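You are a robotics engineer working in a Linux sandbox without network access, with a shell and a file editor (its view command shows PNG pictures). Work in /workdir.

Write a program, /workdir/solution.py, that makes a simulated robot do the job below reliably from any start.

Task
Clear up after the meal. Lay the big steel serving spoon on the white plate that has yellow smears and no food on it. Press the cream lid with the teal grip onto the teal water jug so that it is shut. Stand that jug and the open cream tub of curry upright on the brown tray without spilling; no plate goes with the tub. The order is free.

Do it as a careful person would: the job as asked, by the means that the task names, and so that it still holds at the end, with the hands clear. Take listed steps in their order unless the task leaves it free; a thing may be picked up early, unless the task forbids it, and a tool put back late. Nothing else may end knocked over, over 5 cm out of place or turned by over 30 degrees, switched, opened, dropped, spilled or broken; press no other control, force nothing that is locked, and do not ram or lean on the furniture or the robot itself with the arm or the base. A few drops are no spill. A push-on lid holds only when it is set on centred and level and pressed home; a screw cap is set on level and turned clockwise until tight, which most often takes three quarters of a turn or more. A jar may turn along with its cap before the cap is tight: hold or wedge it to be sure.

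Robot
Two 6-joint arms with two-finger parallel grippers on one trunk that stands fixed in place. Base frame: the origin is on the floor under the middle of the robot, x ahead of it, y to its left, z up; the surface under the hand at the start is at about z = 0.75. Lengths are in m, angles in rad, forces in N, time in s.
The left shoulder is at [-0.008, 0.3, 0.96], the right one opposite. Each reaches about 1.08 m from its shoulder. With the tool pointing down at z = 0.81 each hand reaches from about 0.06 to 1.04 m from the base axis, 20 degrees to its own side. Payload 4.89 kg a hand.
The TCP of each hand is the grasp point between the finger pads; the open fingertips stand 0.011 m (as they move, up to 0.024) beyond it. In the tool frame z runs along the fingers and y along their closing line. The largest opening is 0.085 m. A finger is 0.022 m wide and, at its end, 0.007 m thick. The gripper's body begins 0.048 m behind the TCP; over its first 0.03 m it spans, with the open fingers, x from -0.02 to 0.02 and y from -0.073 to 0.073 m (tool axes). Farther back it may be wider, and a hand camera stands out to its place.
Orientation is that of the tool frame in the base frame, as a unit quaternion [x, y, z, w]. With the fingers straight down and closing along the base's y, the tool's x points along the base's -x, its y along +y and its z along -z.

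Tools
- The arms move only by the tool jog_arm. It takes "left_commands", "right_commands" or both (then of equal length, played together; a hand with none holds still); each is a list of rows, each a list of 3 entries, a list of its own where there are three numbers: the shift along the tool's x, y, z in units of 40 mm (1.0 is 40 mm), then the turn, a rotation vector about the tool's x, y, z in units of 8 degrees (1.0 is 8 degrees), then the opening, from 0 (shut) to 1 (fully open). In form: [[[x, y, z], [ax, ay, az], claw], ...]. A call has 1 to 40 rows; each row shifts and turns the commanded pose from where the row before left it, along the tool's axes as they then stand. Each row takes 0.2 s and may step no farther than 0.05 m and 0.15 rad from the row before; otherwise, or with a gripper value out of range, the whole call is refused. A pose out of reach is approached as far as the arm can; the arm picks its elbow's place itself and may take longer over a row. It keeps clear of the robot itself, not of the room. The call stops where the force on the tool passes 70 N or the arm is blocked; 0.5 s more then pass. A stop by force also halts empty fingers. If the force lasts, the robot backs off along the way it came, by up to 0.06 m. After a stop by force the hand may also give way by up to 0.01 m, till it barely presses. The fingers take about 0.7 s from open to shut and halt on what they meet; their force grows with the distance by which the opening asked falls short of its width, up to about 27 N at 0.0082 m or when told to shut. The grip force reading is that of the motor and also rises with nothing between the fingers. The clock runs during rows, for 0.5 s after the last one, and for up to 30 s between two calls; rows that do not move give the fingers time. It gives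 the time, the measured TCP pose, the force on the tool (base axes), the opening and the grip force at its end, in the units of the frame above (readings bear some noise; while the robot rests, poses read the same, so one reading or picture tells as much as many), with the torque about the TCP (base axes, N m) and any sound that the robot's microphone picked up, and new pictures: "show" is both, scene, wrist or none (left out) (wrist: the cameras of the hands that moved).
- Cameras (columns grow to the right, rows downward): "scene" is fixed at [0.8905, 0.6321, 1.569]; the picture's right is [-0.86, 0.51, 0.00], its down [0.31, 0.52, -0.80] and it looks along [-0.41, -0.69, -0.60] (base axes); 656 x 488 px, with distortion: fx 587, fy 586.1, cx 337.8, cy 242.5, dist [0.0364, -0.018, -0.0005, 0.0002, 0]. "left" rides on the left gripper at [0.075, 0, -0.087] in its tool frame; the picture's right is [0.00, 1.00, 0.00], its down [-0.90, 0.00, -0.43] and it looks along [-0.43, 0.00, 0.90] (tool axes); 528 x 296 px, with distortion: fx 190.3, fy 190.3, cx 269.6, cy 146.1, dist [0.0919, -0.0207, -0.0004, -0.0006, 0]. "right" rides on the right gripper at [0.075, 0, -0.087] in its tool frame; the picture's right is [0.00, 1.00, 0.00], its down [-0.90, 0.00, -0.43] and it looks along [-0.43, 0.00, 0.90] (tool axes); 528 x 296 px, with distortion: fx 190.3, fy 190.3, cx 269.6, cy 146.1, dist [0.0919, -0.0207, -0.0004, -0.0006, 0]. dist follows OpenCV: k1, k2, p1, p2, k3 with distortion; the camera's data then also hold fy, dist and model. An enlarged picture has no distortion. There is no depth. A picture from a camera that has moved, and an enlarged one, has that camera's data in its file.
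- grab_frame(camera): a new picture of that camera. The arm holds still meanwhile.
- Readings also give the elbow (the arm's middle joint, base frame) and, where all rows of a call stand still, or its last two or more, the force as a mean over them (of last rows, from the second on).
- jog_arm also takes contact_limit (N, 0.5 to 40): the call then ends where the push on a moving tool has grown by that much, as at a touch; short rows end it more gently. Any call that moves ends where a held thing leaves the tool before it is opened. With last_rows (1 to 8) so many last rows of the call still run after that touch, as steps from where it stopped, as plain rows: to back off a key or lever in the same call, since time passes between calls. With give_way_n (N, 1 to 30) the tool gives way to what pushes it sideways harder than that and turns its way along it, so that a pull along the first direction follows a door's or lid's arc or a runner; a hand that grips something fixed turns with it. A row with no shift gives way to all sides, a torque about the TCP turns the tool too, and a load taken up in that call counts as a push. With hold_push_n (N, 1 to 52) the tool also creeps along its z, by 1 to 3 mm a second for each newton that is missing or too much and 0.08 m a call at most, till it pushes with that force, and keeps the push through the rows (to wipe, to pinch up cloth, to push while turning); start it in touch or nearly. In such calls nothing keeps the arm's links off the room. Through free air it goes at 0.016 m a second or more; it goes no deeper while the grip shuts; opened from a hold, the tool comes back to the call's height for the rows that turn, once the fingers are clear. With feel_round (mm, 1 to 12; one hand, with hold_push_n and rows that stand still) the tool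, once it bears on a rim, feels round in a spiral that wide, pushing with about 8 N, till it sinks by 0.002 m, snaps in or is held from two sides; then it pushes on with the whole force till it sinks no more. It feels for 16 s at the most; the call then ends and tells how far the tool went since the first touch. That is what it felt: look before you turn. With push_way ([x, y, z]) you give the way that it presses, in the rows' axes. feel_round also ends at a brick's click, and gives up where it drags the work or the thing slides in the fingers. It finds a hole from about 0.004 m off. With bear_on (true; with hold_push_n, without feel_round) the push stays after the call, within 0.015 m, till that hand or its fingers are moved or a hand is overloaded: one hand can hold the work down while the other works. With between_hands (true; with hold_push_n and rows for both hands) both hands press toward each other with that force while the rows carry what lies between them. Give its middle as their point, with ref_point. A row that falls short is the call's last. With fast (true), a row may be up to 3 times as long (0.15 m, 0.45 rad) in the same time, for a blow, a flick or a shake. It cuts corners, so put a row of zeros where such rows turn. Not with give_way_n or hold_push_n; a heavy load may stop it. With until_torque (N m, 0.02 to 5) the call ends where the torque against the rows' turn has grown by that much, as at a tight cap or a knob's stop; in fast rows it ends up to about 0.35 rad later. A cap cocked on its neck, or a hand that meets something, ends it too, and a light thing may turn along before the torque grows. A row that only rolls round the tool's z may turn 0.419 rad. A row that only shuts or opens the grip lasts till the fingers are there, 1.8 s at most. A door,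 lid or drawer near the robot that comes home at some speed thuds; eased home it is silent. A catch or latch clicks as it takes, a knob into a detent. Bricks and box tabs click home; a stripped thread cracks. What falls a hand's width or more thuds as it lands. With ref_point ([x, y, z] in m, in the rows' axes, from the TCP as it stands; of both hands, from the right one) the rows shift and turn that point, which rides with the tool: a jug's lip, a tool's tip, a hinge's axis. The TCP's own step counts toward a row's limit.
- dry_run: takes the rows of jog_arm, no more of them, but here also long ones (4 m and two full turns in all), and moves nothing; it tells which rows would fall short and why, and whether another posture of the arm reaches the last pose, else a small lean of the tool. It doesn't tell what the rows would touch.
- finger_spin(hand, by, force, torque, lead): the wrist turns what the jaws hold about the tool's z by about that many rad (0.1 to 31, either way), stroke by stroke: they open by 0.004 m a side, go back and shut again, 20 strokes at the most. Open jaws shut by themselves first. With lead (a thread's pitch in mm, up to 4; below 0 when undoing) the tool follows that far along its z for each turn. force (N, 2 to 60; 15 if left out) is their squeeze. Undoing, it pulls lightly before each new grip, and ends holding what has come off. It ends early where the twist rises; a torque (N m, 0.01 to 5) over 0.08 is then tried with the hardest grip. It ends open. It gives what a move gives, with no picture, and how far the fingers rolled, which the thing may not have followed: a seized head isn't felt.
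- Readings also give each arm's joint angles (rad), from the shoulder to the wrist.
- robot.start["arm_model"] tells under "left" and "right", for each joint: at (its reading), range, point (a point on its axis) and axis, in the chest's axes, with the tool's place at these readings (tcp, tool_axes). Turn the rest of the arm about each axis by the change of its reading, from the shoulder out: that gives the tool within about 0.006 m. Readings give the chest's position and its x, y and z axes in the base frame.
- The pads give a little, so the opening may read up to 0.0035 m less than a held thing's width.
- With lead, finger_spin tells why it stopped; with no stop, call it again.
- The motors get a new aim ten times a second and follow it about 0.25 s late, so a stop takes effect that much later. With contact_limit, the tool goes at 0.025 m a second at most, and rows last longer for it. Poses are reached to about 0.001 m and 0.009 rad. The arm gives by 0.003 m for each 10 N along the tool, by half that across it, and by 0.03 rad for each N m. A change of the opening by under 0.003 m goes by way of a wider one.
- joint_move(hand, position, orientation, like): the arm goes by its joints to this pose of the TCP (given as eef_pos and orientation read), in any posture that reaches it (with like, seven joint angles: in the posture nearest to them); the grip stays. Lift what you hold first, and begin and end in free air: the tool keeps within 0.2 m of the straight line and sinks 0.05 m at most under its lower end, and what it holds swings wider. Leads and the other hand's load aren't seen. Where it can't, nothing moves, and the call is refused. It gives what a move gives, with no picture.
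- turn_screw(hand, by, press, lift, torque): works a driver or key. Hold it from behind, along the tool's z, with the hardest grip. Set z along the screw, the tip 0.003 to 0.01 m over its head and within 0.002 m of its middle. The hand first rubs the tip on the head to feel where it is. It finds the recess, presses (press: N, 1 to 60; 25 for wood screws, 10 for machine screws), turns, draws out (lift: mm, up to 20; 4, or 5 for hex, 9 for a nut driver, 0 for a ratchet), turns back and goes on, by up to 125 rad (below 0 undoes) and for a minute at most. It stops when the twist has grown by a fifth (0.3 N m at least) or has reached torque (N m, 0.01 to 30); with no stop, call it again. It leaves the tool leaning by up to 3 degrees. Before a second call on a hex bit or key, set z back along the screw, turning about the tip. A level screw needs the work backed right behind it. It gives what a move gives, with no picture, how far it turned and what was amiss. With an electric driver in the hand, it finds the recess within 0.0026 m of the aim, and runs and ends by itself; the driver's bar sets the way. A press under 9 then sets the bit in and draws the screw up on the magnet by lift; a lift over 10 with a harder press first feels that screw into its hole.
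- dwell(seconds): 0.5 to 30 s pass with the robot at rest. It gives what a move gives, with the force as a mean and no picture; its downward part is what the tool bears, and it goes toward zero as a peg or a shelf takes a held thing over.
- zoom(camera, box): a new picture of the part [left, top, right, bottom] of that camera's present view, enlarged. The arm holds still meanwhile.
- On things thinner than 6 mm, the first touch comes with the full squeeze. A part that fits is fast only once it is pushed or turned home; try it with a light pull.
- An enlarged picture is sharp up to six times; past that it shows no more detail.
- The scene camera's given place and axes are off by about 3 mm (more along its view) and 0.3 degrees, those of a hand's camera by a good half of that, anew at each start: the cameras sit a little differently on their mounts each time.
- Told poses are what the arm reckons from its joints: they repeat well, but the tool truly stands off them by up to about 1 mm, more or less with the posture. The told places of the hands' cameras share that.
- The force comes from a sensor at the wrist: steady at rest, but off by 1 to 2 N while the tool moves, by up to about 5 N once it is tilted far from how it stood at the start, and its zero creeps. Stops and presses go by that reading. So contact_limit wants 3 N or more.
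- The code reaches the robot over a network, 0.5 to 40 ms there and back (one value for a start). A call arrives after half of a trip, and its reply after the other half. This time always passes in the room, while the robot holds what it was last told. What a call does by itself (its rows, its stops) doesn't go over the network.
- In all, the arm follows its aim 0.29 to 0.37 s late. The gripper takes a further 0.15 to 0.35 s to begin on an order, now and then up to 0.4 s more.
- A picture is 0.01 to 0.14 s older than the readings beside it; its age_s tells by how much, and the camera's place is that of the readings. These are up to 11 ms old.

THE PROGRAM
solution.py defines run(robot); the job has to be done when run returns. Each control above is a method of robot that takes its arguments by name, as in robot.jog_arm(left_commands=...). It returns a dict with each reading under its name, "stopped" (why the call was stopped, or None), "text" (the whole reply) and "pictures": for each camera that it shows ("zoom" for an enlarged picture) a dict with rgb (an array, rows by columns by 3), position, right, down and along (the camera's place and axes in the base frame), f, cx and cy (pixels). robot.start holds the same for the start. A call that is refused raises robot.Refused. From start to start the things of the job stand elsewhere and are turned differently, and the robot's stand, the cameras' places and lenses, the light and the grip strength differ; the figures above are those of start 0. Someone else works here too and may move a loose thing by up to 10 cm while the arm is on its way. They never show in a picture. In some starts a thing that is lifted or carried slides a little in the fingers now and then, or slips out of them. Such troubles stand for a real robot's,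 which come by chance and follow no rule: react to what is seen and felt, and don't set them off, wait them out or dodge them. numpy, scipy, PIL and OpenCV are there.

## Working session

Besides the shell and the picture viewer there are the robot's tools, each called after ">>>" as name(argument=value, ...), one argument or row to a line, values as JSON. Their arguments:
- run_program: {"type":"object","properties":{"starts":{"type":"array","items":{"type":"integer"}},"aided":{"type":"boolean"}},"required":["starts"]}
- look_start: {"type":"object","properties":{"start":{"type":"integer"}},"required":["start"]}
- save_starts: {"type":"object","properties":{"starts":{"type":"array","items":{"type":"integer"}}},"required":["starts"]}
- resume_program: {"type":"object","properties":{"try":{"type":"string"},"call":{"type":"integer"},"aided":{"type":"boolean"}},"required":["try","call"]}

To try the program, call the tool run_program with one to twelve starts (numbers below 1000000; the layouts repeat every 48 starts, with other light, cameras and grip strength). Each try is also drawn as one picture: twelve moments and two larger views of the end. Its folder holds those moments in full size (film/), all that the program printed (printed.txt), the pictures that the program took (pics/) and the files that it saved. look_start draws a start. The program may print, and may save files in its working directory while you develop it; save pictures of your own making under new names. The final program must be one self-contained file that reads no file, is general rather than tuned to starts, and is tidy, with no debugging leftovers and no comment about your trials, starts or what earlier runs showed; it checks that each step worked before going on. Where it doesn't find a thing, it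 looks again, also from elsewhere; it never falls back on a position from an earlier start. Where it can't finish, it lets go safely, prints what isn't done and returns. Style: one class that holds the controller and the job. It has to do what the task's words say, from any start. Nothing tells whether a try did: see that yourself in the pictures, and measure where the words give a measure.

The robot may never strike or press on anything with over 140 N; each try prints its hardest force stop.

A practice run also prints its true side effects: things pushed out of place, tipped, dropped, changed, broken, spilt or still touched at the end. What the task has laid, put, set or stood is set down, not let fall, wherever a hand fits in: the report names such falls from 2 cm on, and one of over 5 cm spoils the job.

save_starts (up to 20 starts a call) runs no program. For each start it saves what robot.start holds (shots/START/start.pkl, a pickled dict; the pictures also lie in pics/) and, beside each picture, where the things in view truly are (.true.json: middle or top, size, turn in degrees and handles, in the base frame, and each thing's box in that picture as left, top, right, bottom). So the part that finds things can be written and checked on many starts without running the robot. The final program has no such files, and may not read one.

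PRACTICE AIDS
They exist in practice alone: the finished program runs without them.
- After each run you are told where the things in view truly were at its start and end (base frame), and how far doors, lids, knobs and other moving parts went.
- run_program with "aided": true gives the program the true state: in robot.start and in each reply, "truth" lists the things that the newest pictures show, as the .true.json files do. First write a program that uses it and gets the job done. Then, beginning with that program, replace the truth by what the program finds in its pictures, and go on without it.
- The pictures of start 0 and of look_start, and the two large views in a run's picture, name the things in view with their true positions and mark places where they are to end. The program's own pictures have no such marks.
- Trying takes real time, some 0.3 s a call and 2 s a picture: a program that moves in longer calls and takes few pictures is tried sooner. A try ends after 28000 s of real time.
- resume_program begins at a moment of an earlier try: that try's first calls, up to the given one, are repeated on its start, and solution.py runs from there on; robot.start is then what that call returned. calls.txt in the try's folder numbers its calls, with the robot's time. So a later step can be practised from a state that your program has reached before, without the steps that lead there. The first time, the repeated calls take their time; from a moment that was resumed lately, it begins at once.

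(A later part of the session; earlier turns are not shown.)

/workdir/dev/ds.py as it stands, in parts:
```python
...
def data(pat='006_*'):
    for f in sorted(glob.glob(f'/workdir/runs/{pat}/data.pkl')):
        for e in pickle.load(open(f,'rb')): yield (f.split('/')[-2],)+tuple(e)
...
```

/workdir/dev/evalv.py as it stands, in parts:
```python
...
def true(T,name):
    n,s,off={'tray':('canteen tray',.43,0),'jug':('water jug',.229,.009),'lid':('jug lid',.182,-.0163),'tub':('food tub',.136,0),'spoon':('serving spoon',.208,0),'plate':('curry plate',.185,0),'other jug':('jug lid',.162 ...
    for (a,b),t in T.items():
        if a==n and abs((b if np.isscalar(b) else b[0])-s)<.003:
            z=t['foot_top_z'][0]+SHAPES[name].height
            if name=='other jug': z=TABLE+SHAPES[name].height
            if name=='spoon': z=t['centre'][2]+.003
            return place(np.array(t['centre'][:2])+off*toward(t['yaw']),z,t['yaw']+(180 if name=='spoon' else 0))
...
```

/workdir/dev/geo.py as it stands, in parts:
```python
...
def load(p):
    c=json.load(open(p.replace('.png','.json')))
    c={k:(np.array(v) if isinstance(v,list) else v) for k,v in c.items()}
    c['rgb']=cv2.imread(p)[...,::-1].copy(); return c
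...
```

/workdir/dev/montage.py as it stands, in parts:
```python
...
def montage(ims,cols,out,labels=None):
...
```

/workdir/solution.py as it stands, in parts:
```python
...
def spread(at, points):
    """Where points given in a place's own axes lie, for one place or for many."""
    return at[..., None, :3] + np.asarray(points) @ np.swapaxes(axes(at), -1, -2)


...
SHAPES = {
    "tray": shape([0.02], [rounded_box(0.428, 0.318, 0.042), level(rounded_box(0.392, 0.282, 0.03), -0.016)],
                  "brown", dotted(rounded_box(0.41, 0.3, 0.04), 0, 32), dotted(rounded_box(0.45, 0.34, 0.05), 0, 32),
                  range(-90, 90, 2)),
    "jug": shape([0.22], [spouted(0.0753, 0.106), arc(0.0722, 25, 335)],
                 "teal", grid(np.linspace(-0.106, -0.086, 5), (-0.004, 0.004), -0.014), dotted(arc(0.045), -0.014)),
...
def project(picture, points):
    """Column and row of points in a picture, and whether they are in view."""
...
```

```bash
cd /workdir && cat dev/hook.py dev/build.sh dev/summ.py; ls dev runs
```

```text
# ======== dev only ========
import pickle, time as _time
np.set_printoptions(precision=3,suppress=True,linewidth=200)
_LOG=[]; _DATA=[]; _T={}
def _log(*a): _LOG.append(' '.join(str(x) for x in a))
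def _true(name):
    n,s,off,h={'tray':('canteen tray',.43,0,.02),'jug':('water jug',.229,.009,.218),'lid':('jug lid',.182,-.0163,.016),'tub':('food tub',.136,0,.063),'spoon':('serving spoon',.208,0,0),'plate':('curry plate',.185,0,.027),'other jug':('jug lid',.162,0,0)}[name]
    for (a,b),t in _T.items():
        if a==n and abs(b-s)<.003:
            z=t['foot_top_z'][0]+h
            if name=='other jug': z=TABLE+.243
            if name=='spoon': z=t['centre'][2]+.007
            return place(np.array(t['centre'][:2])+off*toward(t['yaw']),z,t['yaw']+(180 if name=='spoon' else 0))
class _Robot:
    def __init__(s,r): s.r=r; s.start=r.start; s.Refused=r.Refused; s.job=None; s.upd(r.start)
    def upd(s,r):
        for t in r.get('truth') or []:
            k=(t['name'],t.get('size',[0])[0]); o=_T.get(k); _T[k]=t
            if o and 'piece' not in k[0] and 'scrap' not in k[0] and 'crumb' not in k[0] and 'tumbler' not in k[0] and 'centre' in t and np.linalg.norm(np.array(t['centre'])-o['centre'])>.004:
                j=s.job
                if j.load and j.load.name in k[0] and k[1] not in(.241,.162):
                    _log('     held',(joined(inverse(j.here()),_true(j.load.name))-inverse(j.load.grip))[:4]*[1e3,1e3,1e3,1],'tilt',t.get('tilt'))
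                else: _log('     MOVED',k,o['centre'],o.get('yaw'),'->',t['centre'],t.get('yaw'),t.get('tilt'))
    def __getattr__(s,n):
        def f(**kw):
            r=getattr(s.r,n)(**kw)
            if n=='jog_arm':
                h=s.job.hand; s.job.state=r
                _log(f"  t={r['time']:.1f} {h[0]} n={len(kw[h+'_commands'])}",{k:v for k,v in kw.items() if 'comm' not in k} or '',np.round(s.job.here()[:3],4).tolist(),np.round(s.job.here()[3:],1).tolist(),'F',r[h+'_force'],'M',r[h+'_moment'],'w',r[h+'_gripper_width'],(r['stopped'] or '')[:60],*[l for l in r['text'].split('\n') if 'heard' in l])
            s.upd(r); return r
        return f
_sightings=sightings
def sightings(picture,name,near,radius,most):
    f=_sightings(picture,name,near,radius,most); t=_true(name)
    def d(p):
        if t is None: return str(np.round(p[:5],3).tolist())
        e=p-t; e[3]=0 if name in('plate','other jug') else wrapped(2*e[3])/2 if name in('tub','tray') else wrapped(e[3])
        return ('T'+str(np.round(e[:5]*[1e3,1e3,1e3,1,1],1).tolist())) if apart(p,t)<.02 else 'F'+str(np.round(p[:2],2).tolist())
    _log('    see',name,'zoom' if radius<.04 else f'r={radius}',*[f'{l:.2f}{d(p)}'.replace(' ','') for l,p in f[:3 if radius>.04 else 1]],np.array(plate_marks(picture,f[0][1])) if f and name=='plate' and radius<.04 else '')
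    _DATA.append((name,{k:v for k,v in picture.items() if k not in('light','tint')},near,radius,most,t))
    return f
_shown=outline_shown; _H=[]
def outline_shown(picture,form,at):
    import sys
    l=_shown(picture,form,at); who=sys._getframe(1).f_code.co_name
    if who!='likeness':
        name=[n for n in SHAPES if SHAPES[n] is form][0]; t=_true(name); _H.append((l,at))
        if who=='grasp' or len(_H)==3:
            b,a=max(_H,key=lambda p:p[0]); _H.clear()
            _log('    close',name,round(b,2),'' if t is None else (a-t)[:3]*1e3,who.strip('<>')); _DATA.append((name,{k:v for k,v in picture.items() if k not in('light','tint')},a,0,who,t))
    return l
def _wrap(n):
    g=getattr(ClearUp,n)
    def f(s,*a,**k):
        if n!='plan': _log(n.upper(),*[x for x in a if isinstance(x,(str,list))])
        try: r=g(s,*a,**k)
        except Setback as e:
            if n=='do': _log('SETBACK',e)
            raise
        if n=='plan': _log('PLAN',r.name,r.hand,round(r.cost,2),r.grip,r.spot)
        elif r is not None and n in('lower','has_moved'): _log('  ->',n,r)
        return r
    setattr(ClearUp,n,f)
for _n in 'do plan search grasp lift carry lower press_lid release put_back review has_moved'.split():
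    if hasattr(ClearUp,_n): _wrap(_n)
def run(robot):
    _LOG.clear(); _DATA.clear(); _T.clear()
    r=_Robot(robot); j=r.job=ClearUp(r)
    try: _main(j)
    finally:
        open('log.txt','w').write('\n'.join(_LOG)+'\n'); pickle.dump(_DATA,open('data.pkl','wb')); print('t',j.state['time'])
def _main(j): j.work()
#!/bin/bash
cd /workdir; cat src/a_head.py src/b_vision.py src/c_plan.py src/d_job.py "$@" > solution.py && python3 -c "import solution" && wc -l solution.py
import sys,glob,re,numpy as np,collections
np.set_printoptions(precision=2,suppress=True,linewidth=200)
G=collections.defaultdict(list);B=collections.defaultdict(list);C=collections.defaultdict(list);X=collections.defaultdict(list)
for pat in sys.argv[1:]:
  for f in sorted(glob.glob(f'/workdir/runs/{pat}*/log.txt')):
    run=f.split('/')[-2]; ph='';do=''; L=open(f).read().split('\n'); ev=[]
    for i,l in enumerate(L):
        if l[:1].isupper():
            w=l.split()
            if w[0]=='DO': do=w[1]
            if w[0]=='PLAN': X['cost '+w[1]].append(float(w[3]))
            elif w[0]=='SETBACK' or (w[0]=='SEARCH' and i): ev.append(l[:90])
            elif not(ph=='REVIEW' and w[0]=='HAS_MOVED'): ph=w[0]
        m=re.match(r'    see (.*) zoom (\d\.\d\d)([TF]?)(\[.*?\])',l)
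        if m: (B if m[3]=='F' else G)[(m[1],ph)].append([float(m[2])]+eval(m[4]))
        m=re.match(r'    close (\w+) (\S+) (\[.*\])? (\w+)',l)
        if m: C[(m[1],m[4])].append([float(m[2])]+([float(x) for x in m[3][1:-1].split()] if m[3] else [0,0,0]))
        if '-> lower' in l: X['lower '+do].append(1e3*float(l.split()[-1]))
        if 'has_moved True' in l or 'hold_push_n\': 45' in l: ev.append(l[:80])
        if '  MOVED' in l: ev.append(ph+' '+do+l[4:150])
        if 'heard' in l and 'snap' not in l: ev.append(do+' '+l[l.index('heard'):])
    if ev: print(run,*ev[:14],sep='\n   ')
for k in sorted(set(G)|set(B)):
    g=np.array(G[k]) if G[k] else np.zeros((1,6)); print(k,len(g),'low',np.sort(g[:,0])[:4],'med',np.median(g[:,0]).round(2),'false',np.sort([b[0] for b in B[k]])[-2:],'err',np.abs(g[g[:,0]>.6,1:5]).max(0,initial=0))
for k,v in C.items(): v=np.array(v); print(k,len(v),np.sort(v[:,0])[:4],np.abs(v[:,1:]).max(0))
print({k:(round(min(v),1),round(max(v),1)) for k,v in X.items()})
dev:
b_vision_v1.py
base.py
build.sh
col.py
ds.py
evalv.py
fing.py
fing2.py
geo.py
hook.py
montage.py
old_aided.py
show.sh
stats.py
summ.py
t1.py
t2.py
t3.py
t4.py
t5.py
t6.py
tplan.py

runs:
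002_start0
003_start6
004_start6
005_start2
006_start0
006_start1
006_start10
006_start3
006_start5
006_start7
007_start0
007_start1
007_start3
008_start11
008_start12
008_start13
008_start14
008_start15
008_start16
008_start2
008_start4
008_start5
008_start6
008_start8
008_start9
009_start10
009_start13
009_start17
009_start18
009_start19
009_start2
009_start5
009_start7
```

```bash
cd /workdir && cut -c1-210 runs/009_start17/log.txt | grep -v "see plate\|see tray" | awk 'NR<=16 || /DO spoon/{p=1} NR>16 && !q {p=0} /DO spoon/{q=1;p=1} p' | head -90; cat runs/009_start17/printed.txt; ls runs/009_start17 runs/009_start17/film
```

```text
SEARCH ['tub', 'other jug', 'jug', 'tray', 'lid', 'spoon', 'plate']
  t=4.0 l n=17  [0.3603, 0.6193, 1.3009] [-61.9, -25.1, 0.1] F [-1.5, -0.2, 0.2] M [0.04, -0.18, 0.1] w 0.0852 
  t=6.9 r n=7  [0.5499, -0.0904, 1.2101] [0.1, 24.0, -0.2] F [-1.1, 0.7, -1.1] M [-0.11, -0.05, 0.04] w 0.0852 
    see tub r=0.6 0.21F[0.74,-0.31] 0.20F[0.75,-0.28] 0.18F[0.73,-0.32] 
    see other jug r=0.6 0.60T[0.9,-4.0,0.0,0.0,0.0] 0.31F[0.51,-0.41] 0.30F[0.51,-0.41] 
    see other jug zoom 0.59T[0.2,3.1,0.0,0.0,0.0] 
    see other jug zoom 0.29F[0.51,-0.41] 
    see jug r=0.6 0.91T[1.5,2.2,2.0,-0.7,0.0] 0.50F[0.38,-0.15] 0.38F[0.47,-0.11] 
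    see jug zoom 0.96T[1.5,1.7,2.0,-0.4,0.0] 
    see lid r=0.6 0.95T[1.9,0.6,0.0,0.1,0.0] 0.62T[-0.1,0.6,18.0,2.6,0.0] 0.44F[0.49,-0.08] 
    see lid zoom 0.99T[1.8,0.8,0.0,0.1,0.0] 
    see spoon r=0.6 0.61F[0.8,-0.03] 0.60T[-4.0,8.1,-1.0,-7.0,0.0] 0.58T[1.5,8.0,-14.0,-6.7,0.0] 
    see spoon zoom 0.39F[0.8,-0.02] 
    see spoon zoom 0.82T[1.2,1.5,-1.0,-0.6,0.0] 
  t=27.0 r n=14  [0.5797, -0.2494, 1.2193] [89.7, 12.0, 0.1] F [0.2, 0.1, -1.1] M [-0.05, 0.03, 0.01] w 0.0852 
    see tub r=0.6 0.92T[0.5,0.8,-1.0,0.3,0.0] 0.92T[0.5,0.8,-1.0,0.3,0.0] 0.82T[4.5,3.7,-1.0,0.1,0.0] 
DO spoon
PLAN spoon right 0.18 [  0.005   0.      0.003 180.      0.      0.   ] [  0.024  -0.024   0.002 135.      9.      0.   ]
  t=193.3 r n=25  [0.7216, -0.1505, 0.9366] [-125.4, -0.0, -0.2] F [-0.2, 0.1, -0.3] M [-0.04, -0.03, 0.01] w 0.0852 
  t=194.2 r n=1  [0.7209, -0.1517, 0.9399] [-125.9, 0.1, -0.1] F [0.7, -0.3, -0.4] M [0.03, 0.11, -0.02] w 0.0852 
    see spoon r=0.13 0.78T[1.2,-0.7,-2.7,0.4,-2.0] 0.76T[1.2,-0.6,-3.2,0.4,-1.7] 0.37F[0.69,-0.12] 
    see spoon zoom 0.69T[1.1,-0.7,-2.3,0.6,-2.1] 
    see spoon zoom 0.40T[-12.5,13.7,-13.3,-14.5,-13.7] 
GRASP
  t=196.9 r n=3  [0.7199, -0.1557, 0.8521] [-124.0, 2.3, 0.1] F [0.1, -0.8, -0.1] M [0.12, 0.0, 0.0] w 0.0284 
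    close spoon 0.72 [ 0.632 -0.425 -1.993] grasp
  t=200.5 r n=13 {'contact_limit': 3.5} [0.7208, -0.1532, 0.7926] [-124.6, 2.3, 0.0] F [-0.2, -0.1, 0.8] M [0.03, 0.04, 0.0] w 0.0284 stopped in row 13 (right hand): the force on the tool change
  t=201.3 r n=1  [0.7206, -0.1533, 0.7944] [-124.6, 2.2, -0.0] F [0.1, -0.8, -0.4] M [0.11, 0.01, -0.02] w 0.0284 
  t=202.5 r n=1  [0.7207, -0.1533, 0.7944] [-124.6, 2.2, -0.0] F [-0.4, -0.3, -0.6] M [0.07, -0.07, -0.01] w 0.01 
LIFT
  t=204.1 r n=5  [0.721, -0.1533, 0.8404] [-124.6, 2.2, -0.0] F [-0.4, -0.1, -0.7] M [-0.01, -0.05, 0.0] w 0.01 
     held [ -0.537   0.453  -4.234 359.563] tilt 2
    close spoon 0.7 [ 1.368 -0.354 -4.056] genexpr
CARRY
  t=207.4 r n=12  [0.3183, -0.2341, 0.828] [-44.4, -9.2, -0.3] F [0.2, 0.4, -1.5] M [-0.06, 0.01, -0.02] w 0.01 
     held [ 0.583 -0.164 -4.994  0.468] tilt 9
  t=208.2 r n=1  [0.3199, -0.2355, 0.828] [-44.5, -8.8, 0.0] F [0.0, -0.2, -1.2] M [0.0, -0.01, 0.0] w 0.01 
HAS_MOVED plate
  -> has_moved False
    close spoon 0.62 [ 0.178  0.844 -3.335] genexpr
  t=210.4 r n=1  [0.3177, -0.235, 0.8219] [-44.5, -8.8, 0.0] F [0.3, -0.7, -0.9] M [0.06, 0.02, -0.01] w 0.01 
     held [ 1.144  0.153 -4.933  0.547] tilt 9
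LOWER
  t=214.4 r n=20 {'contact_limit': 3} [0.3173, -0.2342, 0.7849] [-44.5, -9.5, 0.2] F [0.6, -0.5, -1.1] M [0.04, -0.02, 0.0] w 0.01 stopped in row 17 (right hand): the force on the tool change
     held [ 0.653 -0.15  -3.926  0.472] tilt 4
  -> lower -0.004409269162792273
RELEASE
  t=215.9 r n=1  [0.3173, -0.2342, 0.7849] [-44.5, -9.5, 0.2] F [0.1, -0.4, -1.0] M [0.03, -0.01, 0.02] w 0.0276 
     MOVED ('serving spoon', 0.208) [0.322, -0.239, 0.772] -44.0 -> [0.327, -0.243, 0.77] -45.0 6
  t=217.7 r n=6  [0.2996, -0.2175, 0.9333] [-44.4, -9.3, -0.0] F [0.0, 0.0, -1.2] M [-0.02, -0.03, 0.0] w 0.0276 
  t=219.1 r n=1  [0.2996, -0.2174, 0.9332] [-44.4, -9.3, -0.1] F [0.4, -0.1, -0.9] M [-0.02, 0.03, -0.01] w 0.0852 
    see spoon r=0.13 0.78T[-0.5,1.1,1.4,-0.2,6.6] 0.77T[-3.7,3.8,8.8,0.1,3.9] 0.70T[-0.8,1.3,-9.7,-0.6,-4.4] 
    see spoon zoom 0.79T[-2.2,1.6,8.0,0.8,3.6] 
DO tub
PLAN tub right 0.33 [ 0.062  0.    -0.002 90.     0.    19.   ] [  0.1    -0.035   0.047 285.      0.      0.   ]
  t=224.2 r n=15  [0.8204, -0.4299, 0.9558] [38.8, -0.3, 19.1] F [0.0, 0.0, -0.7] M [0.0, 0.02, -0.02] w 0.0852 
     MOVED ('jug lid', 0.162) [0.551, -0.47, 0.997] 2.0 -> [0.613, -0.515, 0.997] -53.0 0
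     MOVED ('water jug', 0.241) [0.528, -0.471, 0.869] 2.0 -> [0.599, -0.497, 0.869] -53.0 0
  t=225.1 r n=1  [0.8192, -0.4312, 0.9572] [38.3, 0.2, 19.3] F [-1.1, 0.7, 0.0] M [-0.1, -0.13, -0.05] w 0.0852 
    see tub r=0.13 0.90T[0.8,0.8,0.6,0.2,0.0] 0.52F[0.77,-0.37] 0.45F[0.73,-0.36] 
    see tub zoom 0.91T[0.6,0.4,1.1,0.6,0.0] 
GRASP
  t=227.6 r n=3  [0.8023, -0.4103, 0.879] [38.3, -0.3, 18.7] F [-1.1, 0.7, -0.7] M [-0.07, -0.13, -0.02] w 0.0304 
    close tub 0.8 [ 0.608 -0.106  2.719] grasp
  t=231.1 r n=14 {'contact_limit': 3.5} [0.7886, -0.3933, 0.8164] [38.8, 0.2, 19.0] F [-0.9, 0.4, 0.6] M [-0.09, -0.13, -0.03] w 0.0304 
  t=232.6 r n=1  [0.7887, -0.3934, 0.8162] [38.8, 0.2, 19.0] F [-0.6, 0.1, 0.4] M [-0.09, -0.12, -0.04] w 0.0032 
LIFT
  t=234.2 r n=5  [0.7891, -0.3934, 0.8625] [38.7, 0.2, 18.9] F [-0.6, 0.6, -2.5] M [-0.25, -0.19, 0.0] w 0.0032 
     held [-1.142  0.894 -2.786  0.275] tilt 1
    close tub 0.64 [4.171 5.7   0.086] genexpr
CARRY
  t=240.7 r n=28  [0.6816, 0.1325, 0.8621] [19.5, -0.1, 19.1] F [-0.2, -0.6, -2.9] M [-0.08, -0.06, -0.03] w 0.0032 
     held [-0.193  0.913 -2.691 -0.503] tilt 1
  t=241.5 r n=1  [0.6827, 0.1328, 0.8615] [19.0, 0.3, 19.0] F [-0.1, 0.0, -2.1] M [-0.14, -0.07, -0.02] w 0.0032 
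HAS_MOVED tray
  -> has_moved False
    close tub 0.74 [0.387 1.376 3.03 ] genexpr
  t=244.0 r n=2  [0.6835, 0.1307, 0.8464] [19.1, -0.4, 19.3] F [0.1, 0.7, -1.6] M [-0.3, -0.04, 0.01] w 0.0032 
     held [-0.613  0.538 -3.083 -0.083] tilt 1
LOWER
  t=247.6 r n=19 {'contact_limit': 4} [0.6837, 0.1299, 0.8151] [19.0, 0.0, 19.3] F [-0.2, 0.0, -1.1] M [-0.11, -0.06, -0.02] w 0.0032 stopped in row 15 (right hand): the force on the tool change
     held [-0.575  2.083 -1.152 -0.048] tilt 0
  -> lower 0.0006726802079994876
RELEASE
  t=249.0 r n=1  [0.6839, 0.1306, 0.8144] [18.9, 0.2, 18.8] F [-0.5, 0.7, 0.4] M [-0.14, -0.07, -0.02] w 0.03 
  t=250.8 r n=6  [0.7, 0.0843, 0.9568] [19.4, 0.1, 18.8] F [-0.2, -0.4, 0.0] M [0.06, -0.02, -0.06] w 0.03 
  t=252.7 r n=1  [0.7001, 0.0852, 0.9567] [19.4, 0.1, 18.8] F [-0.1, 0.0, -0.2] M [0.0, -0.01, -0.05] w 0.0852 
    see tub r=0.13 1.00T[0.9,0.7,2.2,-0.4,0.0] 0.56F[0.67,0.16] 0.52F[0.66,0.23] 
    see tub zoom 1.00T[0.8,0.7,1.8,-0.2,0.0] 
REVIEW
Setback: the jug has slid in the fingers.
Setback: the jug has slid in the fingers.
Setback: the jug has slid in the fingers.
All done.
t 266.6
runs/009_start17:
calls.txt
data.pkl
film
film.png
log.txt
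pics
printed.txt
solution.py

runs/009_start17/film:
00_0s.png
01_21s.png
02_39s.png
03_59s.png
04_76s.png
05_93s.png
06_117s.png
07_139s.png
08_167s.png
09_197s.png
10_231s.png
11_267s.png
```

View /workdir/start0/pics/000_scene.png

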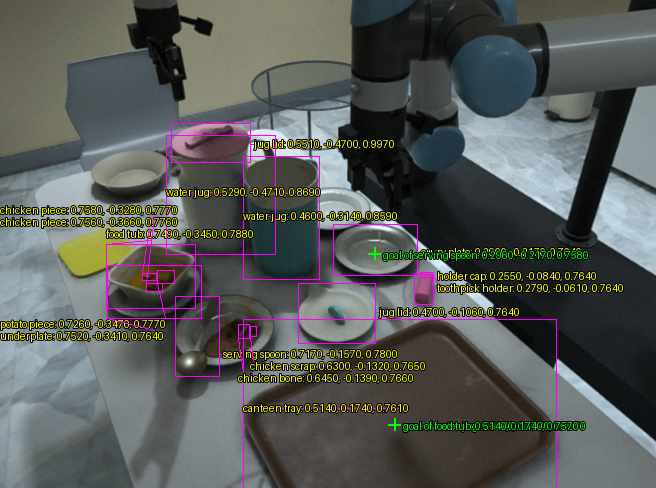

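```bash
cd /workdir && grep -h "other jug" runs/009_start17/log.txt | cut -c1-150; echo; for f in runs/00[789]_*/log.txt; do echo -n "$f "; grep "other jug zoom" $f | awk '{printf "%s ",$5}' | cut -c1-150; echo; done
```

```text
SEARCH ['tub', 'other jug', 'jug', 'tray', 'lid', 'spoon', 'plate']
    see other jug r=0.6 0.60T[0.9,-4.0,0.0,0.0,0.0] 0.31F[0.51,-0.41] 0.30F[0.51,-0.41] 
    see other jug zoom 0.59T[0.2,3.1,0.0,0.0,0.0] 
    see other jug zoom 0.29F[0.51,-0.41] 
    see other jug r=0.6 0.10F[0.4,-0.22] 0.08F[0.53,-0.18] 0.08F[0.35,-0.1] 
    see other jug r=0.6 
    see other jug r=0.6 0.14F[0.36,-0.07] 0.12F[0.47,-0.27] 0.10F[0.45,-0.3] 

runs/007_start0/log.txt 0.99T[0.6,-3.0,-0.4,0.0,0.0] 

runs/007_start1/log.txt 0.98T[3.0,-3.6,0.5,0.0,0.0] 

runs/007_start3/log.txt 0.99T[0.9,-4.8,0.9,0.0,0.0] 

runs/008_start11/log.txt 0.99T[1.9,-4.0,0.0,0.0,0.0] 

runs/008_start12/log.txt 0.86T[0.5,-2.8,0.0,0.0,0.0] 

runs/008_start13/log.txt 0.98T[1.9,-4.0,0.0,0.0,0.0] 

runs/008_start14/log.txt 0.97T[0.9,-3.5,0.0,0.0,0.0] 

runs/008_start15/log.txt 0.91T[1.7,-2.7,0.0,0.0,0.0] 

runs/008_start16/log.txt 0.98T[1.7,-4.2,0.0,0.0,0.0] 

runs/008_start2/log.txt 0.95T[0.3,-2.1,0.0,0.0,0.0] 

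runs/008_start4/log.txt 0.99T[3.4,-4.3,0.0,0.0,0.0] 

runs/008_start5/log.txt 0.91T[2.5,-4.8,0.0,0.0,0.0] 

runs/008_start6/log.txt 1.00T[2.6,-4.6,0.0,0.0,0.0] 

runs/008_start8/log.txt 0.96T[0.0,-2.8,0.0,0.0,0.0] 

runs/008_start9/log.txt 0.97T[1.9,-2.1,0.0,0.0,0.0] 

runs/009_start10/log.txt 0.89T[2.4,-3.4,0.0,0.0,0.0] 

runs/009_start13/log.txt 0.98T[1.0,-4.6,0.0,0.0,0.0] 

runs/009_start17/log.txt 0.59T[0.2,3.1,0.0,0.0,0.0] 0.29F[0.51,-0.41] 

runs/009_start18/log.txt 0.74T[1.6,-3.5,0.0,0.0,0.0] 0.25F[0.51,-0.41] 

runs/009_start19/log.txt 0.98T[0.2,-1.6,0.0,0.0,0.0] 

runs/009_start2/log.txt 0.99T[-0.2,-2.4,0.0,0.0,0.0] 

runs/009_start5/log.txt 0.98T[1.0,-3.7,0.0,0.0,0.0] 

runs/009_start7/log.txt 0.94T[-0.5,-3.2,0.0,0.0,0.0] 
```

```bash
cd /workdir && cut -c1-230 runs/009_start13/log.txt | awk '/DO tub/{p=1} p' | head -60; cat runs/009_start13/printed.txt
```

```text
DO tub
PLAN tub left 1.12 [ -0.062   0.     -0.002 270.      0.     19.   ] [ -0.1     0.035   0.047 330.      0.      0.   ]
  t=216.9 r n=20  [0.3595, -0.6198, 1.2993] [62.1, -25.0, -0.1] F [-0.4, 1.5, 0.5] M [-0.23, -0.03, -0.03] w 0.0851 
  t=223.2 l n=28  [0.7312, -0.2115, 0.9579] [-141.5, -0.0, 19.0] F [-0.2, -1.1, 0.2] M [0.17, 0.02, 0.06] w 0.0851 
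  t=224.1 l n=1  [0.7325, -0.21, 0.9563] [-141.5, -0.1, 19.1] F [-0.4, -0.8, 0.1] M [0.12, -0.04, 0.08] w 0.0851 
    see tub r=0.13 0.94T[-0.1,-3.3,1.5,0.4,0.0] 0.57T[-10.1,9.5,0.8,0.8,0.0] 0.45F[0.82,-0.29] 
    see tub zoom 0.96T[-0.1,-2.8,1.6,0.1,0.0] 
GRASP
  t=226.9 l n=3  [0.7474, -0.2321, 0.8786] [-141.4, -0.1, 18.9] F [-0.5, -1.0, 0.2] M [0.15, -0.01, 0.09] w 0.03 
    close tub 0.9 [-0.102 -2.299  2.452] grasp
  t=230.3 l n=13 {'contact_limit': 3.5} [0.7608, -0.2481, 0.8176] [-141.8, 0.3, 19.1] F [-0.2, -0.6, 0.5] M [0.1, 0.01, 0.06] w 0.03 
  t=231.8 l n=1  [0.7609, -0.2478, 0.8173] [-141.8, 0.3, 19.0] F [-0.1, 0.6, 0.2] M [0.14, 0.02, 0.14] w 0.0032 
     MOVED ('food tub', 0.136) [0.799, -0.295, 0.788] -52.0 -> [0.802, -0.298, 0.788] -52.0 0
LIFT
  t=233.5 l n=5  [0.7601, -0.2478, 0.8635] [-141.9, 0.2, 18.8] F [-0.6, -0.7, -2.6] M [0.22, 0.04, 0.07] w 0.0032 
     held [-1.189  1.051 -3.845 -0.121] tilt 1
    close tub 0.74 [-1.436 -4.314  2.941] genexpr
CARRY
  t=237.1 l n=35  [0.5766, -0.1206, 0.8829] [-135.1, 0.1, 19.1] F [0.3, -1.7, -0.9] M [0.18, 0.04, 0.08] w 0.0 stopped in row 14 (left hand): the held thing left the tool;
     held [ 23.973  -8.527 -73.218  -1.979] tilt 0
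SETBACK the tub slipped out of the fingers
PUT_BACK
RELEASE
  t=238.7 l n=1  [0.5765, -0.1223, 0.8844] [-135.1, 0.1, 19.4] F [-0.1, -1.2, 0.3] M [0.15, 0.01, 0.07] w 0.03 
  t=240.6 l n=6  [0.5413, -0.0871, 1.0252] [-135.1, 0.1, 19.4] F [-0.4, -1.0, -0.1] M [0.15, -0.04, 0.07] w 0.03 
  t=242.3 l n=1  [0.5413, -0.0872, 1.0254] [-135.1, 0.1, 19.4] F [-0.3, -0.9, 0.2] M [0.13, -0.02, 0.07] w 0.0851 
DO tub
PLAN tub left 0.21 [ -0.062   0.     -0.002  90.      0.    -19.   ] [ -0.1     0.035   0.047 315.      0.      0.   ]
  t=248.6 l n=27  [0.5414, -0.0866, 1.025] [44.5, -0.5, -19.0] F [-0.2, -0.8, 0.5] M [0.13, -0.01, 0.06] w 0.0851 
    see tub r=0.13 0.99T[2.0,-0.2,-1.4,-0.2,0.0] 0.99T[2.0,-0.1,-1.4,-0.2,0.0] 0.55F[0.6,-0.17] 
    see tub zoom 0.97T[1.4,0.1,-0.9,-0.6,0.0] 
PLAN tub left 0.22 [ -0.062   0.     -0.002  90.      0.    -19.   ] [ -0.1     0.035   0.047 315.      0.      0.   ]
  t=251.0 l n=3  [0.5416, -0.111, 0.9525] [42.7, 0.1, -19.0] F [0.1, -0.5, 0.6] M [0.07, 0.04, 0.05] w 0.0851 
    see tub r=0.13 0.99T[2.0,-0.4,-0.7,-0.5,0.0] 0.55F[0.6,-0.17] 0.45T[14.0,-13.9,-0.2,0.1,0.0] 
    see tub zoom 0.99T[1.8,-0.4,-0.7,-0.6,0.0] 
GRASP
  t=253.8 l n=3  [0.56, -0.1321, 0.8711] [42.2, 0.1, -19.1] F [0.3, -0.7, 0.4] M [0.13, 0.09, 0.06] w 0.03 
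    close tub 0.84 [1.315 0.308 0.864] grasp
  t=257.3 l n=13 {'contact_limit': 3.5} [0.575, -0.1466, 0.8114] [42.3, 0.1, -19.1] F [-0.1, -1.1, 0.8] M [0.16, 0.04, 0.08] w 0.03 
  t=258.8 l n=1  [0.5749, -0.1467, 0.8111] [42.3, 0.1, -19.1] F [-0.2, -1.0, 0.5] M [0.14, 0.03, 0.07] w 0.0032 
LIFT
  t=260.5 l n=5  [0.5753, -0.1467, 0.8572] [42.3, 0.1, -18.8] F [0.0, -1.3, -2.6] M [0.3, 0.13, 0.08] w 0.0032 
     held [-1.647 -0.239 -3.276 -0.304] tilt 1
    close tub 0.69 [ 2.19  -1.505  1.76 ] genexpr
CARRY
  t=266.7 l n=26  [0.4899, 0.3049, 0.8602] [44.4, -0.3, -19.1] F [-0.4, -1.0, -2.7] M [0.26, 0.08, 0.08] w 0.0032 
     held [ -1.306  -0.742 -16.502   0.652] tilt 1
HAS_MOVED tray
    see tray r=0.13 0.42T[-0.9,-1.7,-0.4,-0.2,0.0] 0.22F[0.69,0.22] 0.16F[0.75,0.22] 
    see tray zoom 0.38T[-0.6,-5.9,-3.5,0.2,0.0] 
    see tray r=0.13 0.58T[0.0,-4.0,-0.0,2.3,0.0] 0.47F[0.57,0.27] 0.32F[0.69,0.27] 
    see tray zoom 0.54T[7.0,-13.6,-0.0,-0.0,0.0] 
    see tray zoom 0.40F[0.58,0.27] 
    see tray zoom 0.29F[0.7,0.26] 
  -> has_moved False
    close tub 0.8 [ 1.856 -1.839  1.992] genexpr
  t=269.9 l n=1  [0.4866, 0.3116, 0.8613] [44.0, 0.1, -19.3] F [-0.2, -1.1, -2.4] M [0.3, 0.1, 0.08] w 0.0032 
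     held [ -0.997   0.065 -16.575   0.051] tilt 1
LOWER
  t=273.7 l n=19 {'contact_limit': 4} [0.4859, 0.3125, 0.8279] [44.4, 0.1, -19.2] F [0.0, -1.3, -0.8] M [0.18, 0.03, 0.03] w 0.0032 stopped in row 17 (left hand): the force on the tool changed
Setback: the lid has slid in the fingers.
Setback: the lid has slid in the fingers.
Setback: the tub slipped out of the fingers.
All done.
t 297.3
```

```bash
cd /workdir && for r in 009_start13 008_start13 009_start2 008_start2 009_start5 008_start5; do echo == $r; awk '/^[A-Z]/{ph=$1; if($1=="DO"){d=$2; printf "\n%s:",d}; if($1=="SETBACK") printf " [%s]",$0} /^  t=/{t=$1} /held \[/{ if(ph!="HAS_MOVED"&&ph!="LOWER"){ s=$0; sub(/.*\[/,"",s); split(s,a," "); printf " %s@%s z%.0f(x%.0f y%.0f)/%s",ph,t,a[3],a[1],a[2],$NF}}' runs/$r/log.txt; echo; done
```

```text
== 009_start13

jug: LIFT@t=42.4 z-0(x-0 y1)/0 CARRY@t=48.8 z-2(x-0 y1)/1
lid: LIFT@t=80.0 z-18(x-2 y0)/1 [SETBACK the lid has slid in the fingers] PUT_BACK@t=85.4 z-18(x-2 y-0)/1 PUT_BACK@t=87.4 z-18(x-1 y0)/1
lid: LIFT@t=116.1 z-18(x-1 y-0)/2 [SETBACK the lid has slid in the fingers] PUT_BACK@t=121.5 z-26(x-2 y0)/3 PUT_BACK@t=123.4 z-25(x-2 y-0)/2
lid: LIFT@t=151.0 z-0(x-3 y0)/0 CARRY@t=156.0 z-1(x-3 y-0)/0 CARRY@t=157.4 z-1(x-2 y0)/0
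spoon: LIFT@t=195.0 z-3(x-1 y-0)/2 CARRY@t=198.6 z-3(x0 y0)/8
tub: LIFT@t=233.5 z-4(x-1 y1)/1 CARRY@t=237.1 z-73(x24 y-9)/0 [SETBACK the tub slipped out of the fingers]
tub: LIFT@t=260.5 z-3(x-2 y-0)/1 CARRY@t=266.7 z-17(x-1 y-1)/1
== 008_start13

tub: TAKE@t=40.4 z-2(x-2 y2)/1 CARRY@t=47.5 z-8(x-1 y2)/1
jug: TAKE@t=80.7 z-47(x1 y22)/10 CARRY@t=86.2 z-50(x-5 y19)/10 CARRY@t=86.2 z-50(x-5 y19)/0
lid: TAKE@t=113.5 z-0(x-2 y-0)/0 CARRY@t=118.7 z-0(x-1 y0)/0
spoon: TAKE@t=157.8 z-1(x1 y-0)/3 CARRY@t=161.8 z-1(x1 y1)/6
== 009_start2

jug: LIFT@t=40.5 z-2(x0 y2)/1 CARRY@t=46.3 z-4(x1 y-0)/1 CARRY@t=47.2 z-4(x-0 y0)/0
lid: LIFT@t=76.1 z-2(x-0 y-0)/0 CARRY@t=81.1 z-3(x0 y-0)/0 CARRY@t=82.4 z-3(x0 y-0)/1
spoon: LIFT@t=119.1 z-5(x1 y0)/2 CARRY@t=122.4 z-5(x1 y-0)/9
tub: LIFT@t=155.1 z-2(x-0 y1)/1 CARRY@t=161.2 z-2(x0 y2)/1
== 008_start2

tub: TAKE@t=38.8 z-23(x1 y1)/2 CARRY@t=46.9 z-22(x2 y2)/2
jug: TAKE@t=70.8 z-1(x-0 y2)/0 CARRY@t=75.7 z-6(x-2 y2)/1 CARRY@t=76.8 z-6(x1 y-1)/1
lid: TAKE@t=116.3 z-0(x2 y1)/0 CARRY@t=122.2 z-1(x1 y-1)/0
spoon: [SETBACK the fingers did not get hold of the spoon]
spoon: [SETBACK the fingers did not get hold of the spoon]
spoon: TAKE@t=192.8 z-10(x0 y-0)/9 CARRY@t=196.3 z-10(x-4 y-0)/7
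== 009_start5

jug: LIFT@t=39.8 z0(x-0 y0)/0 CARRY@t=46.1 z0(x0 y-0)/0
lid: LIFT@t=74.4 z0(x-0 y0)/0 CARRY@t=79.3 z-9(x-0 y-1)/0 CARRY@t=80.3 z-11(x-0 y0)/1
spoon: LIFT@t=109.6 z-13(x-6 y-0)/17 [SETBACK the spoon has slid in the fingers] PUT_BACK@t=111.6 z-12(x-5 y-1)/17
spoon: LIFT@t=131.7 z-8(x-3 y1)/2 CARRY@t=135.0 z-8(x-1 y-0)/6
tub: LIFT@t=159.4 z-3(x-1 y-1)/2 CARRY@t=168.3 z-8(x-1 y-0)/2
== 008_start5

tub: TAKE@t=36.7 z-3(x-2 y2)/2 CARRY@t=44.9 z-3(x-2 y2)/1
jug: TAKE@t=78.7 z-2(x-1 y-2)/1 CARRY@t=84.8 z-1(x-1 y-0)/0
lid: TAKE@t=117.3 z1(x-0 y1)/0 CARRY@t=122.3 z-11(x1 y-0)/1 [SETBACK the lid did not snap home] PUT_BACK@t=134.7 z9(x-0 y-0)/0 PUT_BACK@t=139.7 z9(x0 y-0)/0
lid: TAKE@t=169.3 z1(x-0 y1)/0 CARRY@t=174.3 z-5(x-1 y-1)/0 [SETBACK the jug has been moved] PUT_BACK@t=182.5 z-11(x-0 y0)/1
lid: TAKE@t=213.8 z-45(x-0 y3)/4 [SETBACK the lid slipped out of the fingers]
lid: TAKE@t=238.2 z0(x-0 y0)/0 CARRY@t=243.2 z-12(x0 y-1)/1
spoon: TAKE@t=274.8 z4(x-1 y0)/2 CARRY@t=276.9 z-48(x-7 y99)/6 [SETBACK the spoon slipped out of the fingers]
spoon: [SETBACK the fingers met something over the spoon]
spoon: [SETBACK the spoon is not seen clearly]
spoon: TAKE@t=563.2 z-10(x1 y0)/6 CARRY@t=566.3 z-10(x2 y-1)/10
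```

```bash
cd /workdir && for r in runs/007_* runs/008_* runs/009_*; do case $r in *start2|*start5|*start13) continue;; esac; echo -n "${r#runs/} "; awk '/^[A-Z]/{ph=$1; if($1=="DO"){d=$2; printf " | %s:",d}} /^  t=/{t=$1} /held \[/{ if(ph!="HAS_MOVED"&&ph!="LOWER"){ s=$0; sub(/.*\[/,"",s); split(s,a," "); printf " %s%.0f/%s",substr(ph,1,1),a[3],$NF}}' $r/log.txt | cut -c1-220; done
```

```text
007_start0  | tub: T-3/1 C-3/1 | jug: T-2/1 C-1/1 C-1/0 | lid: T-0/0 C-5/0 | spoon: T-1/2 C-1/8
007_start1  | tub: T-4/1 C-4/1 | jug: T1/0 C1/0 C1/0 | lid: T-2/0 C-1/0 | spoon: T1/2 C1/6
007_start3  | tub: T-3/1 C-3/1 | jug: T-3/1 C-5/2 | lid: T2/0 C0/1 | spoon: T-3/2 C-2/4
008_start11  | tub: T-4/2 C-3/1 C-4/1 | jug: T-2/1 C-8/0 | lid: T0/0 C-6/0 | spoon: T-0/2 C-1/5
008_start12  | tub: T-3/1 C-2/1 | jug: T4/0 C4/0 | lid: T0/0 C-0/0 | spoon: T-1/2 C-0/6
008_start14  | tub: T-9/1 C-9/1 | jug: T-1/0 C-7/1 | lid: T-1/0 C-1/1 | spoon: T-1/2 C-5/12
008_start15  | tub: T-4/1 C-14/1 | jug: T1/1 C-1/0 | lid: T-19/1 C-20/1 | spoon: T-2/2 C-1/5
008_start16  | tub: T-3/1 C-3/1 | jug: T2/1 C2/1 C3/1 | lid: T0/0 C-1/0 | spoon: T-2/2 C-2/4
008_start4  | tub: T-2/1 C-3/1 | jug: T-1/1 C-2/1 | lid: T-1/0 C-1/0 | spoon: T-2/2 C-2/5
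008_start6  | tub: T-8/2 C-7/1 C-8/1 | jug: T-2/0 C-8/1 | lid: T0/0 C-1/0 | spoon: T-1/2 C-1/6
008_start8  | tub: T-4/1 C-7/1 | jug: T-1/1 C-20/4 C-20/4 | lid: T-1/0 C-9/0 | spoon: T-3/3 C-3/8
008_start9  | tub: T-3/1 C-3/1 | jug: T-0/1 C-0/0 | lid: T0/0 C-0/0 | spoon: T-2/2 C-1/4
009_start10  | jug: L-1/0 C-2/1 | lid: L-0/0 C-1/0 C-1/0 | spoon: L-14/2 P-15/2 | spoon: | spoon: | spoon: | spoon: | tub: L-2/1 C-2/1 C-2/1 | spoon: L0/2 C-0/7 | spoon: | spoon: L1/7 P1/7 P1/8 | spoon: L1/8 P1/8 P1/8 | spoon: L8/7 
009_start17  | jug: L-2/0 | jug: L-0/0 P-1/0 P-1/0 | jug: L-2/1 | jug: L-2/1 C-2/0 | lid: L-1/0 C-1/0 C-1/0 | spoon: L-4/2 C-5/9 | tub: L-3/1 C-3/1
009_start18  | jug: L-1/0 C-1/0 | lid: L-0/0 C-6/0 C-6/0 | spoon: L-4/2 C-4/8 | tub: L-3/1 C-13/1
009_start19  | jug: L-1/1 C-3/1 | lid: L0/0 C-7/0 C-7/0 | spoon: L-10/1 P-10/1 | spoon: | spoon: | spoon: L-1/3 C-5/14 | tub: L-1/1 C-6/1
009_start7  | jug: L-2/0 C-2/1 | lid: L1/0 C-1/1 C-0/0 | spoon: L-1/3 C-2/8 | tub: L-3/1 C-2/1
```

```bash
cd /workdir && cat dev/montage.py; cat > dev/t7.py <<'EOF'
import sys,pickle,glob,numpy as np,cv2
sys.path.insert(0,'/workdir'); sys.path.insert(0,'/workdir/dev')
import solution as S
from montage import montage
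ims=[];lab=[]
name=sys.argv[1]
for f in sorted(glob.glob('/workdir/runs/%s*/data.pkl'%sys.argv[2])):
    for n,p,a,r,who,t in pickle.load(open(f,'rb')):
        if n==name and r==0 and who!='grasp':
            im=p['rgb'].copy()
            for at,c in((a,(255,0,0)),(t,(0,255,0))):
                u,v,s=S.project(p,S.spread(at,S.SHAPES[n].points[::2]))
                for x,y in zip(u[s],v[s]): cv2.circle(im,(int(x),int(y)),1,c,-1)
            ims.append(im); lab.append(f.split('/')[-2]+' %.2f'%s.mean())
montage(ims[:9],3,'/workdir/view/m.png',lab[:9])
EOF
python3 dev/t7.py jug 009; python3 - <<'EOF'
import json,glob
f=sorted(glob.glob('/workdir/shots/0/*/*scene*.true.json')+glob.glob('/workdir/shots/0/*scene*.true.json'))[0]
d=json.load(open(f))
for t in (d if isinstance(d,list) else d.get('things',d)):
    if any(k in t['name'] for k in('tub','jug','piece','spoon','plate')): print({k:v for k,v in t.items() if k!='box'})
EOF
```

```text
import sys,cv2,numpy as np
def montage(ims,cols,out,labels=None):
    h=max(i.shape[0] for i in ims);w=max(i.shape[1] for i in ims)
    rows=(len(ims)+cols-1)//cols
    M=np.zeros((rows*h,cols*w,3),np.uint8)
    for k,i in enumerate(ims):
        r,c=divmod(k,cols)
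        M[r*h:r*h+i.shape[0],c*w:c*w+i.shape[1]]=i
        if labels: cv2.putText(M,str(labels[k]),(c*w+5,r*h+18),0,0.6,(0,255,255),2)
    cv2.imwrite(out,M)
if __name__=='__main__':
    out=sys.argv[1];cols=int(sys.argv[2]);fs=sys.argv[3:]
    montage([(lambda i:cv2.resize(i,None,fx=296/i.shape[0],fy=296/i.shape[0],interpolation=cv2.INTER_AREA))(cv2.imread(f)) for f in fs],cols,out,[f.replace('shots/','').replace('pics/','')[-24:] for f in fs])
{'name': 'serving spoon', 'centre': [0.717, -0.157, 0.78], 'size': [0.208, 0.055, 0.011], 'yaw': -125.0, 'tilt': 2, 'foot_top_z': [0.77, 0.79]}
{'name': 'curry plate', 'centre': [0.296, -0.217, 0.764], 'size': [0.185, 0.185, 0.028], 'yaw': -50.0, 'tilt': 0, 'foot_top_z': [0.75, 0.778]}
{'name': 'water jug', 'centre': [0.46, -0.314, 0.859], 'size': [0.229, 0.15, 0.218], 'yaw': 28.0, 'tilt': 0, 'foot_top_z': [0.75, 0.968], 'handles': [[0.364, -0.365, 0.89]]}
{'name': 'food tub', 'centre': [0.749, -0.345, 0.788], 'size': [0.136, 0.127, 0.066], 'yaw': -52.0, 'tilt': 0, 'foot_top_z': [0.755, 0.821]}
{'name': 'jug lid', 'centre': [0.551, -0.47, 0.997], 'size': [0.162, 0.162, 0.032], 'yaw': 2.0, 'tilt': 0, 'foot_top_z': [0.981, 1.013]}
{'name': 'water jug', 'centre': [0.529, -0.471, 0.869], 'size': [0.241, 0.166, 0.239], 'yaw': 2.0, 'tilt': 0, 'foot_top_z': [0.75, 0.989], 'handles': [[0.415, -0.475, 0.9]]}
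{'name': 'jug lid', 'centre': [0.47, -0.106, 0.764], 'size': [0.182, 0.149, 0.029], 'yaw': -90.0, 'tilt': 0, 'foot_top_z': [0.75, 0.779]}
{'name': 'potato piece', 'centre': [0.726, -0.347, 0.777], 'size': [0.037, 0.031, 0.036], 'yaw': -128.0, 'tilt': 0, 'foot_top_z': [0.759, 0.795]}
{'name': 'chicken piece', 'centre': [0.756, -0.366, 0.776], 'size': [0.032, 0.025, 0.034], 'yaw': -28.0, 'tilt': 0, 'foot_top_z': [0.759, 0.793]}
{'name': 'chicken piece', 'centre': [0.758, -0.328, 0.777], 'size': [0.042, 0.025, 0.036], 'yaw': -50.0, 'tilt': 0, 'foot_top_z': [0.759, 0.795]}
{'name': 'underplate', 'centre': [0.752, -0.341, 0.764], 'size': [0.185, 0.185, 0.028], 'yaw': -70.0, 'tilt': 0, 'foot_top_z': [0.75, 0.778]}
```

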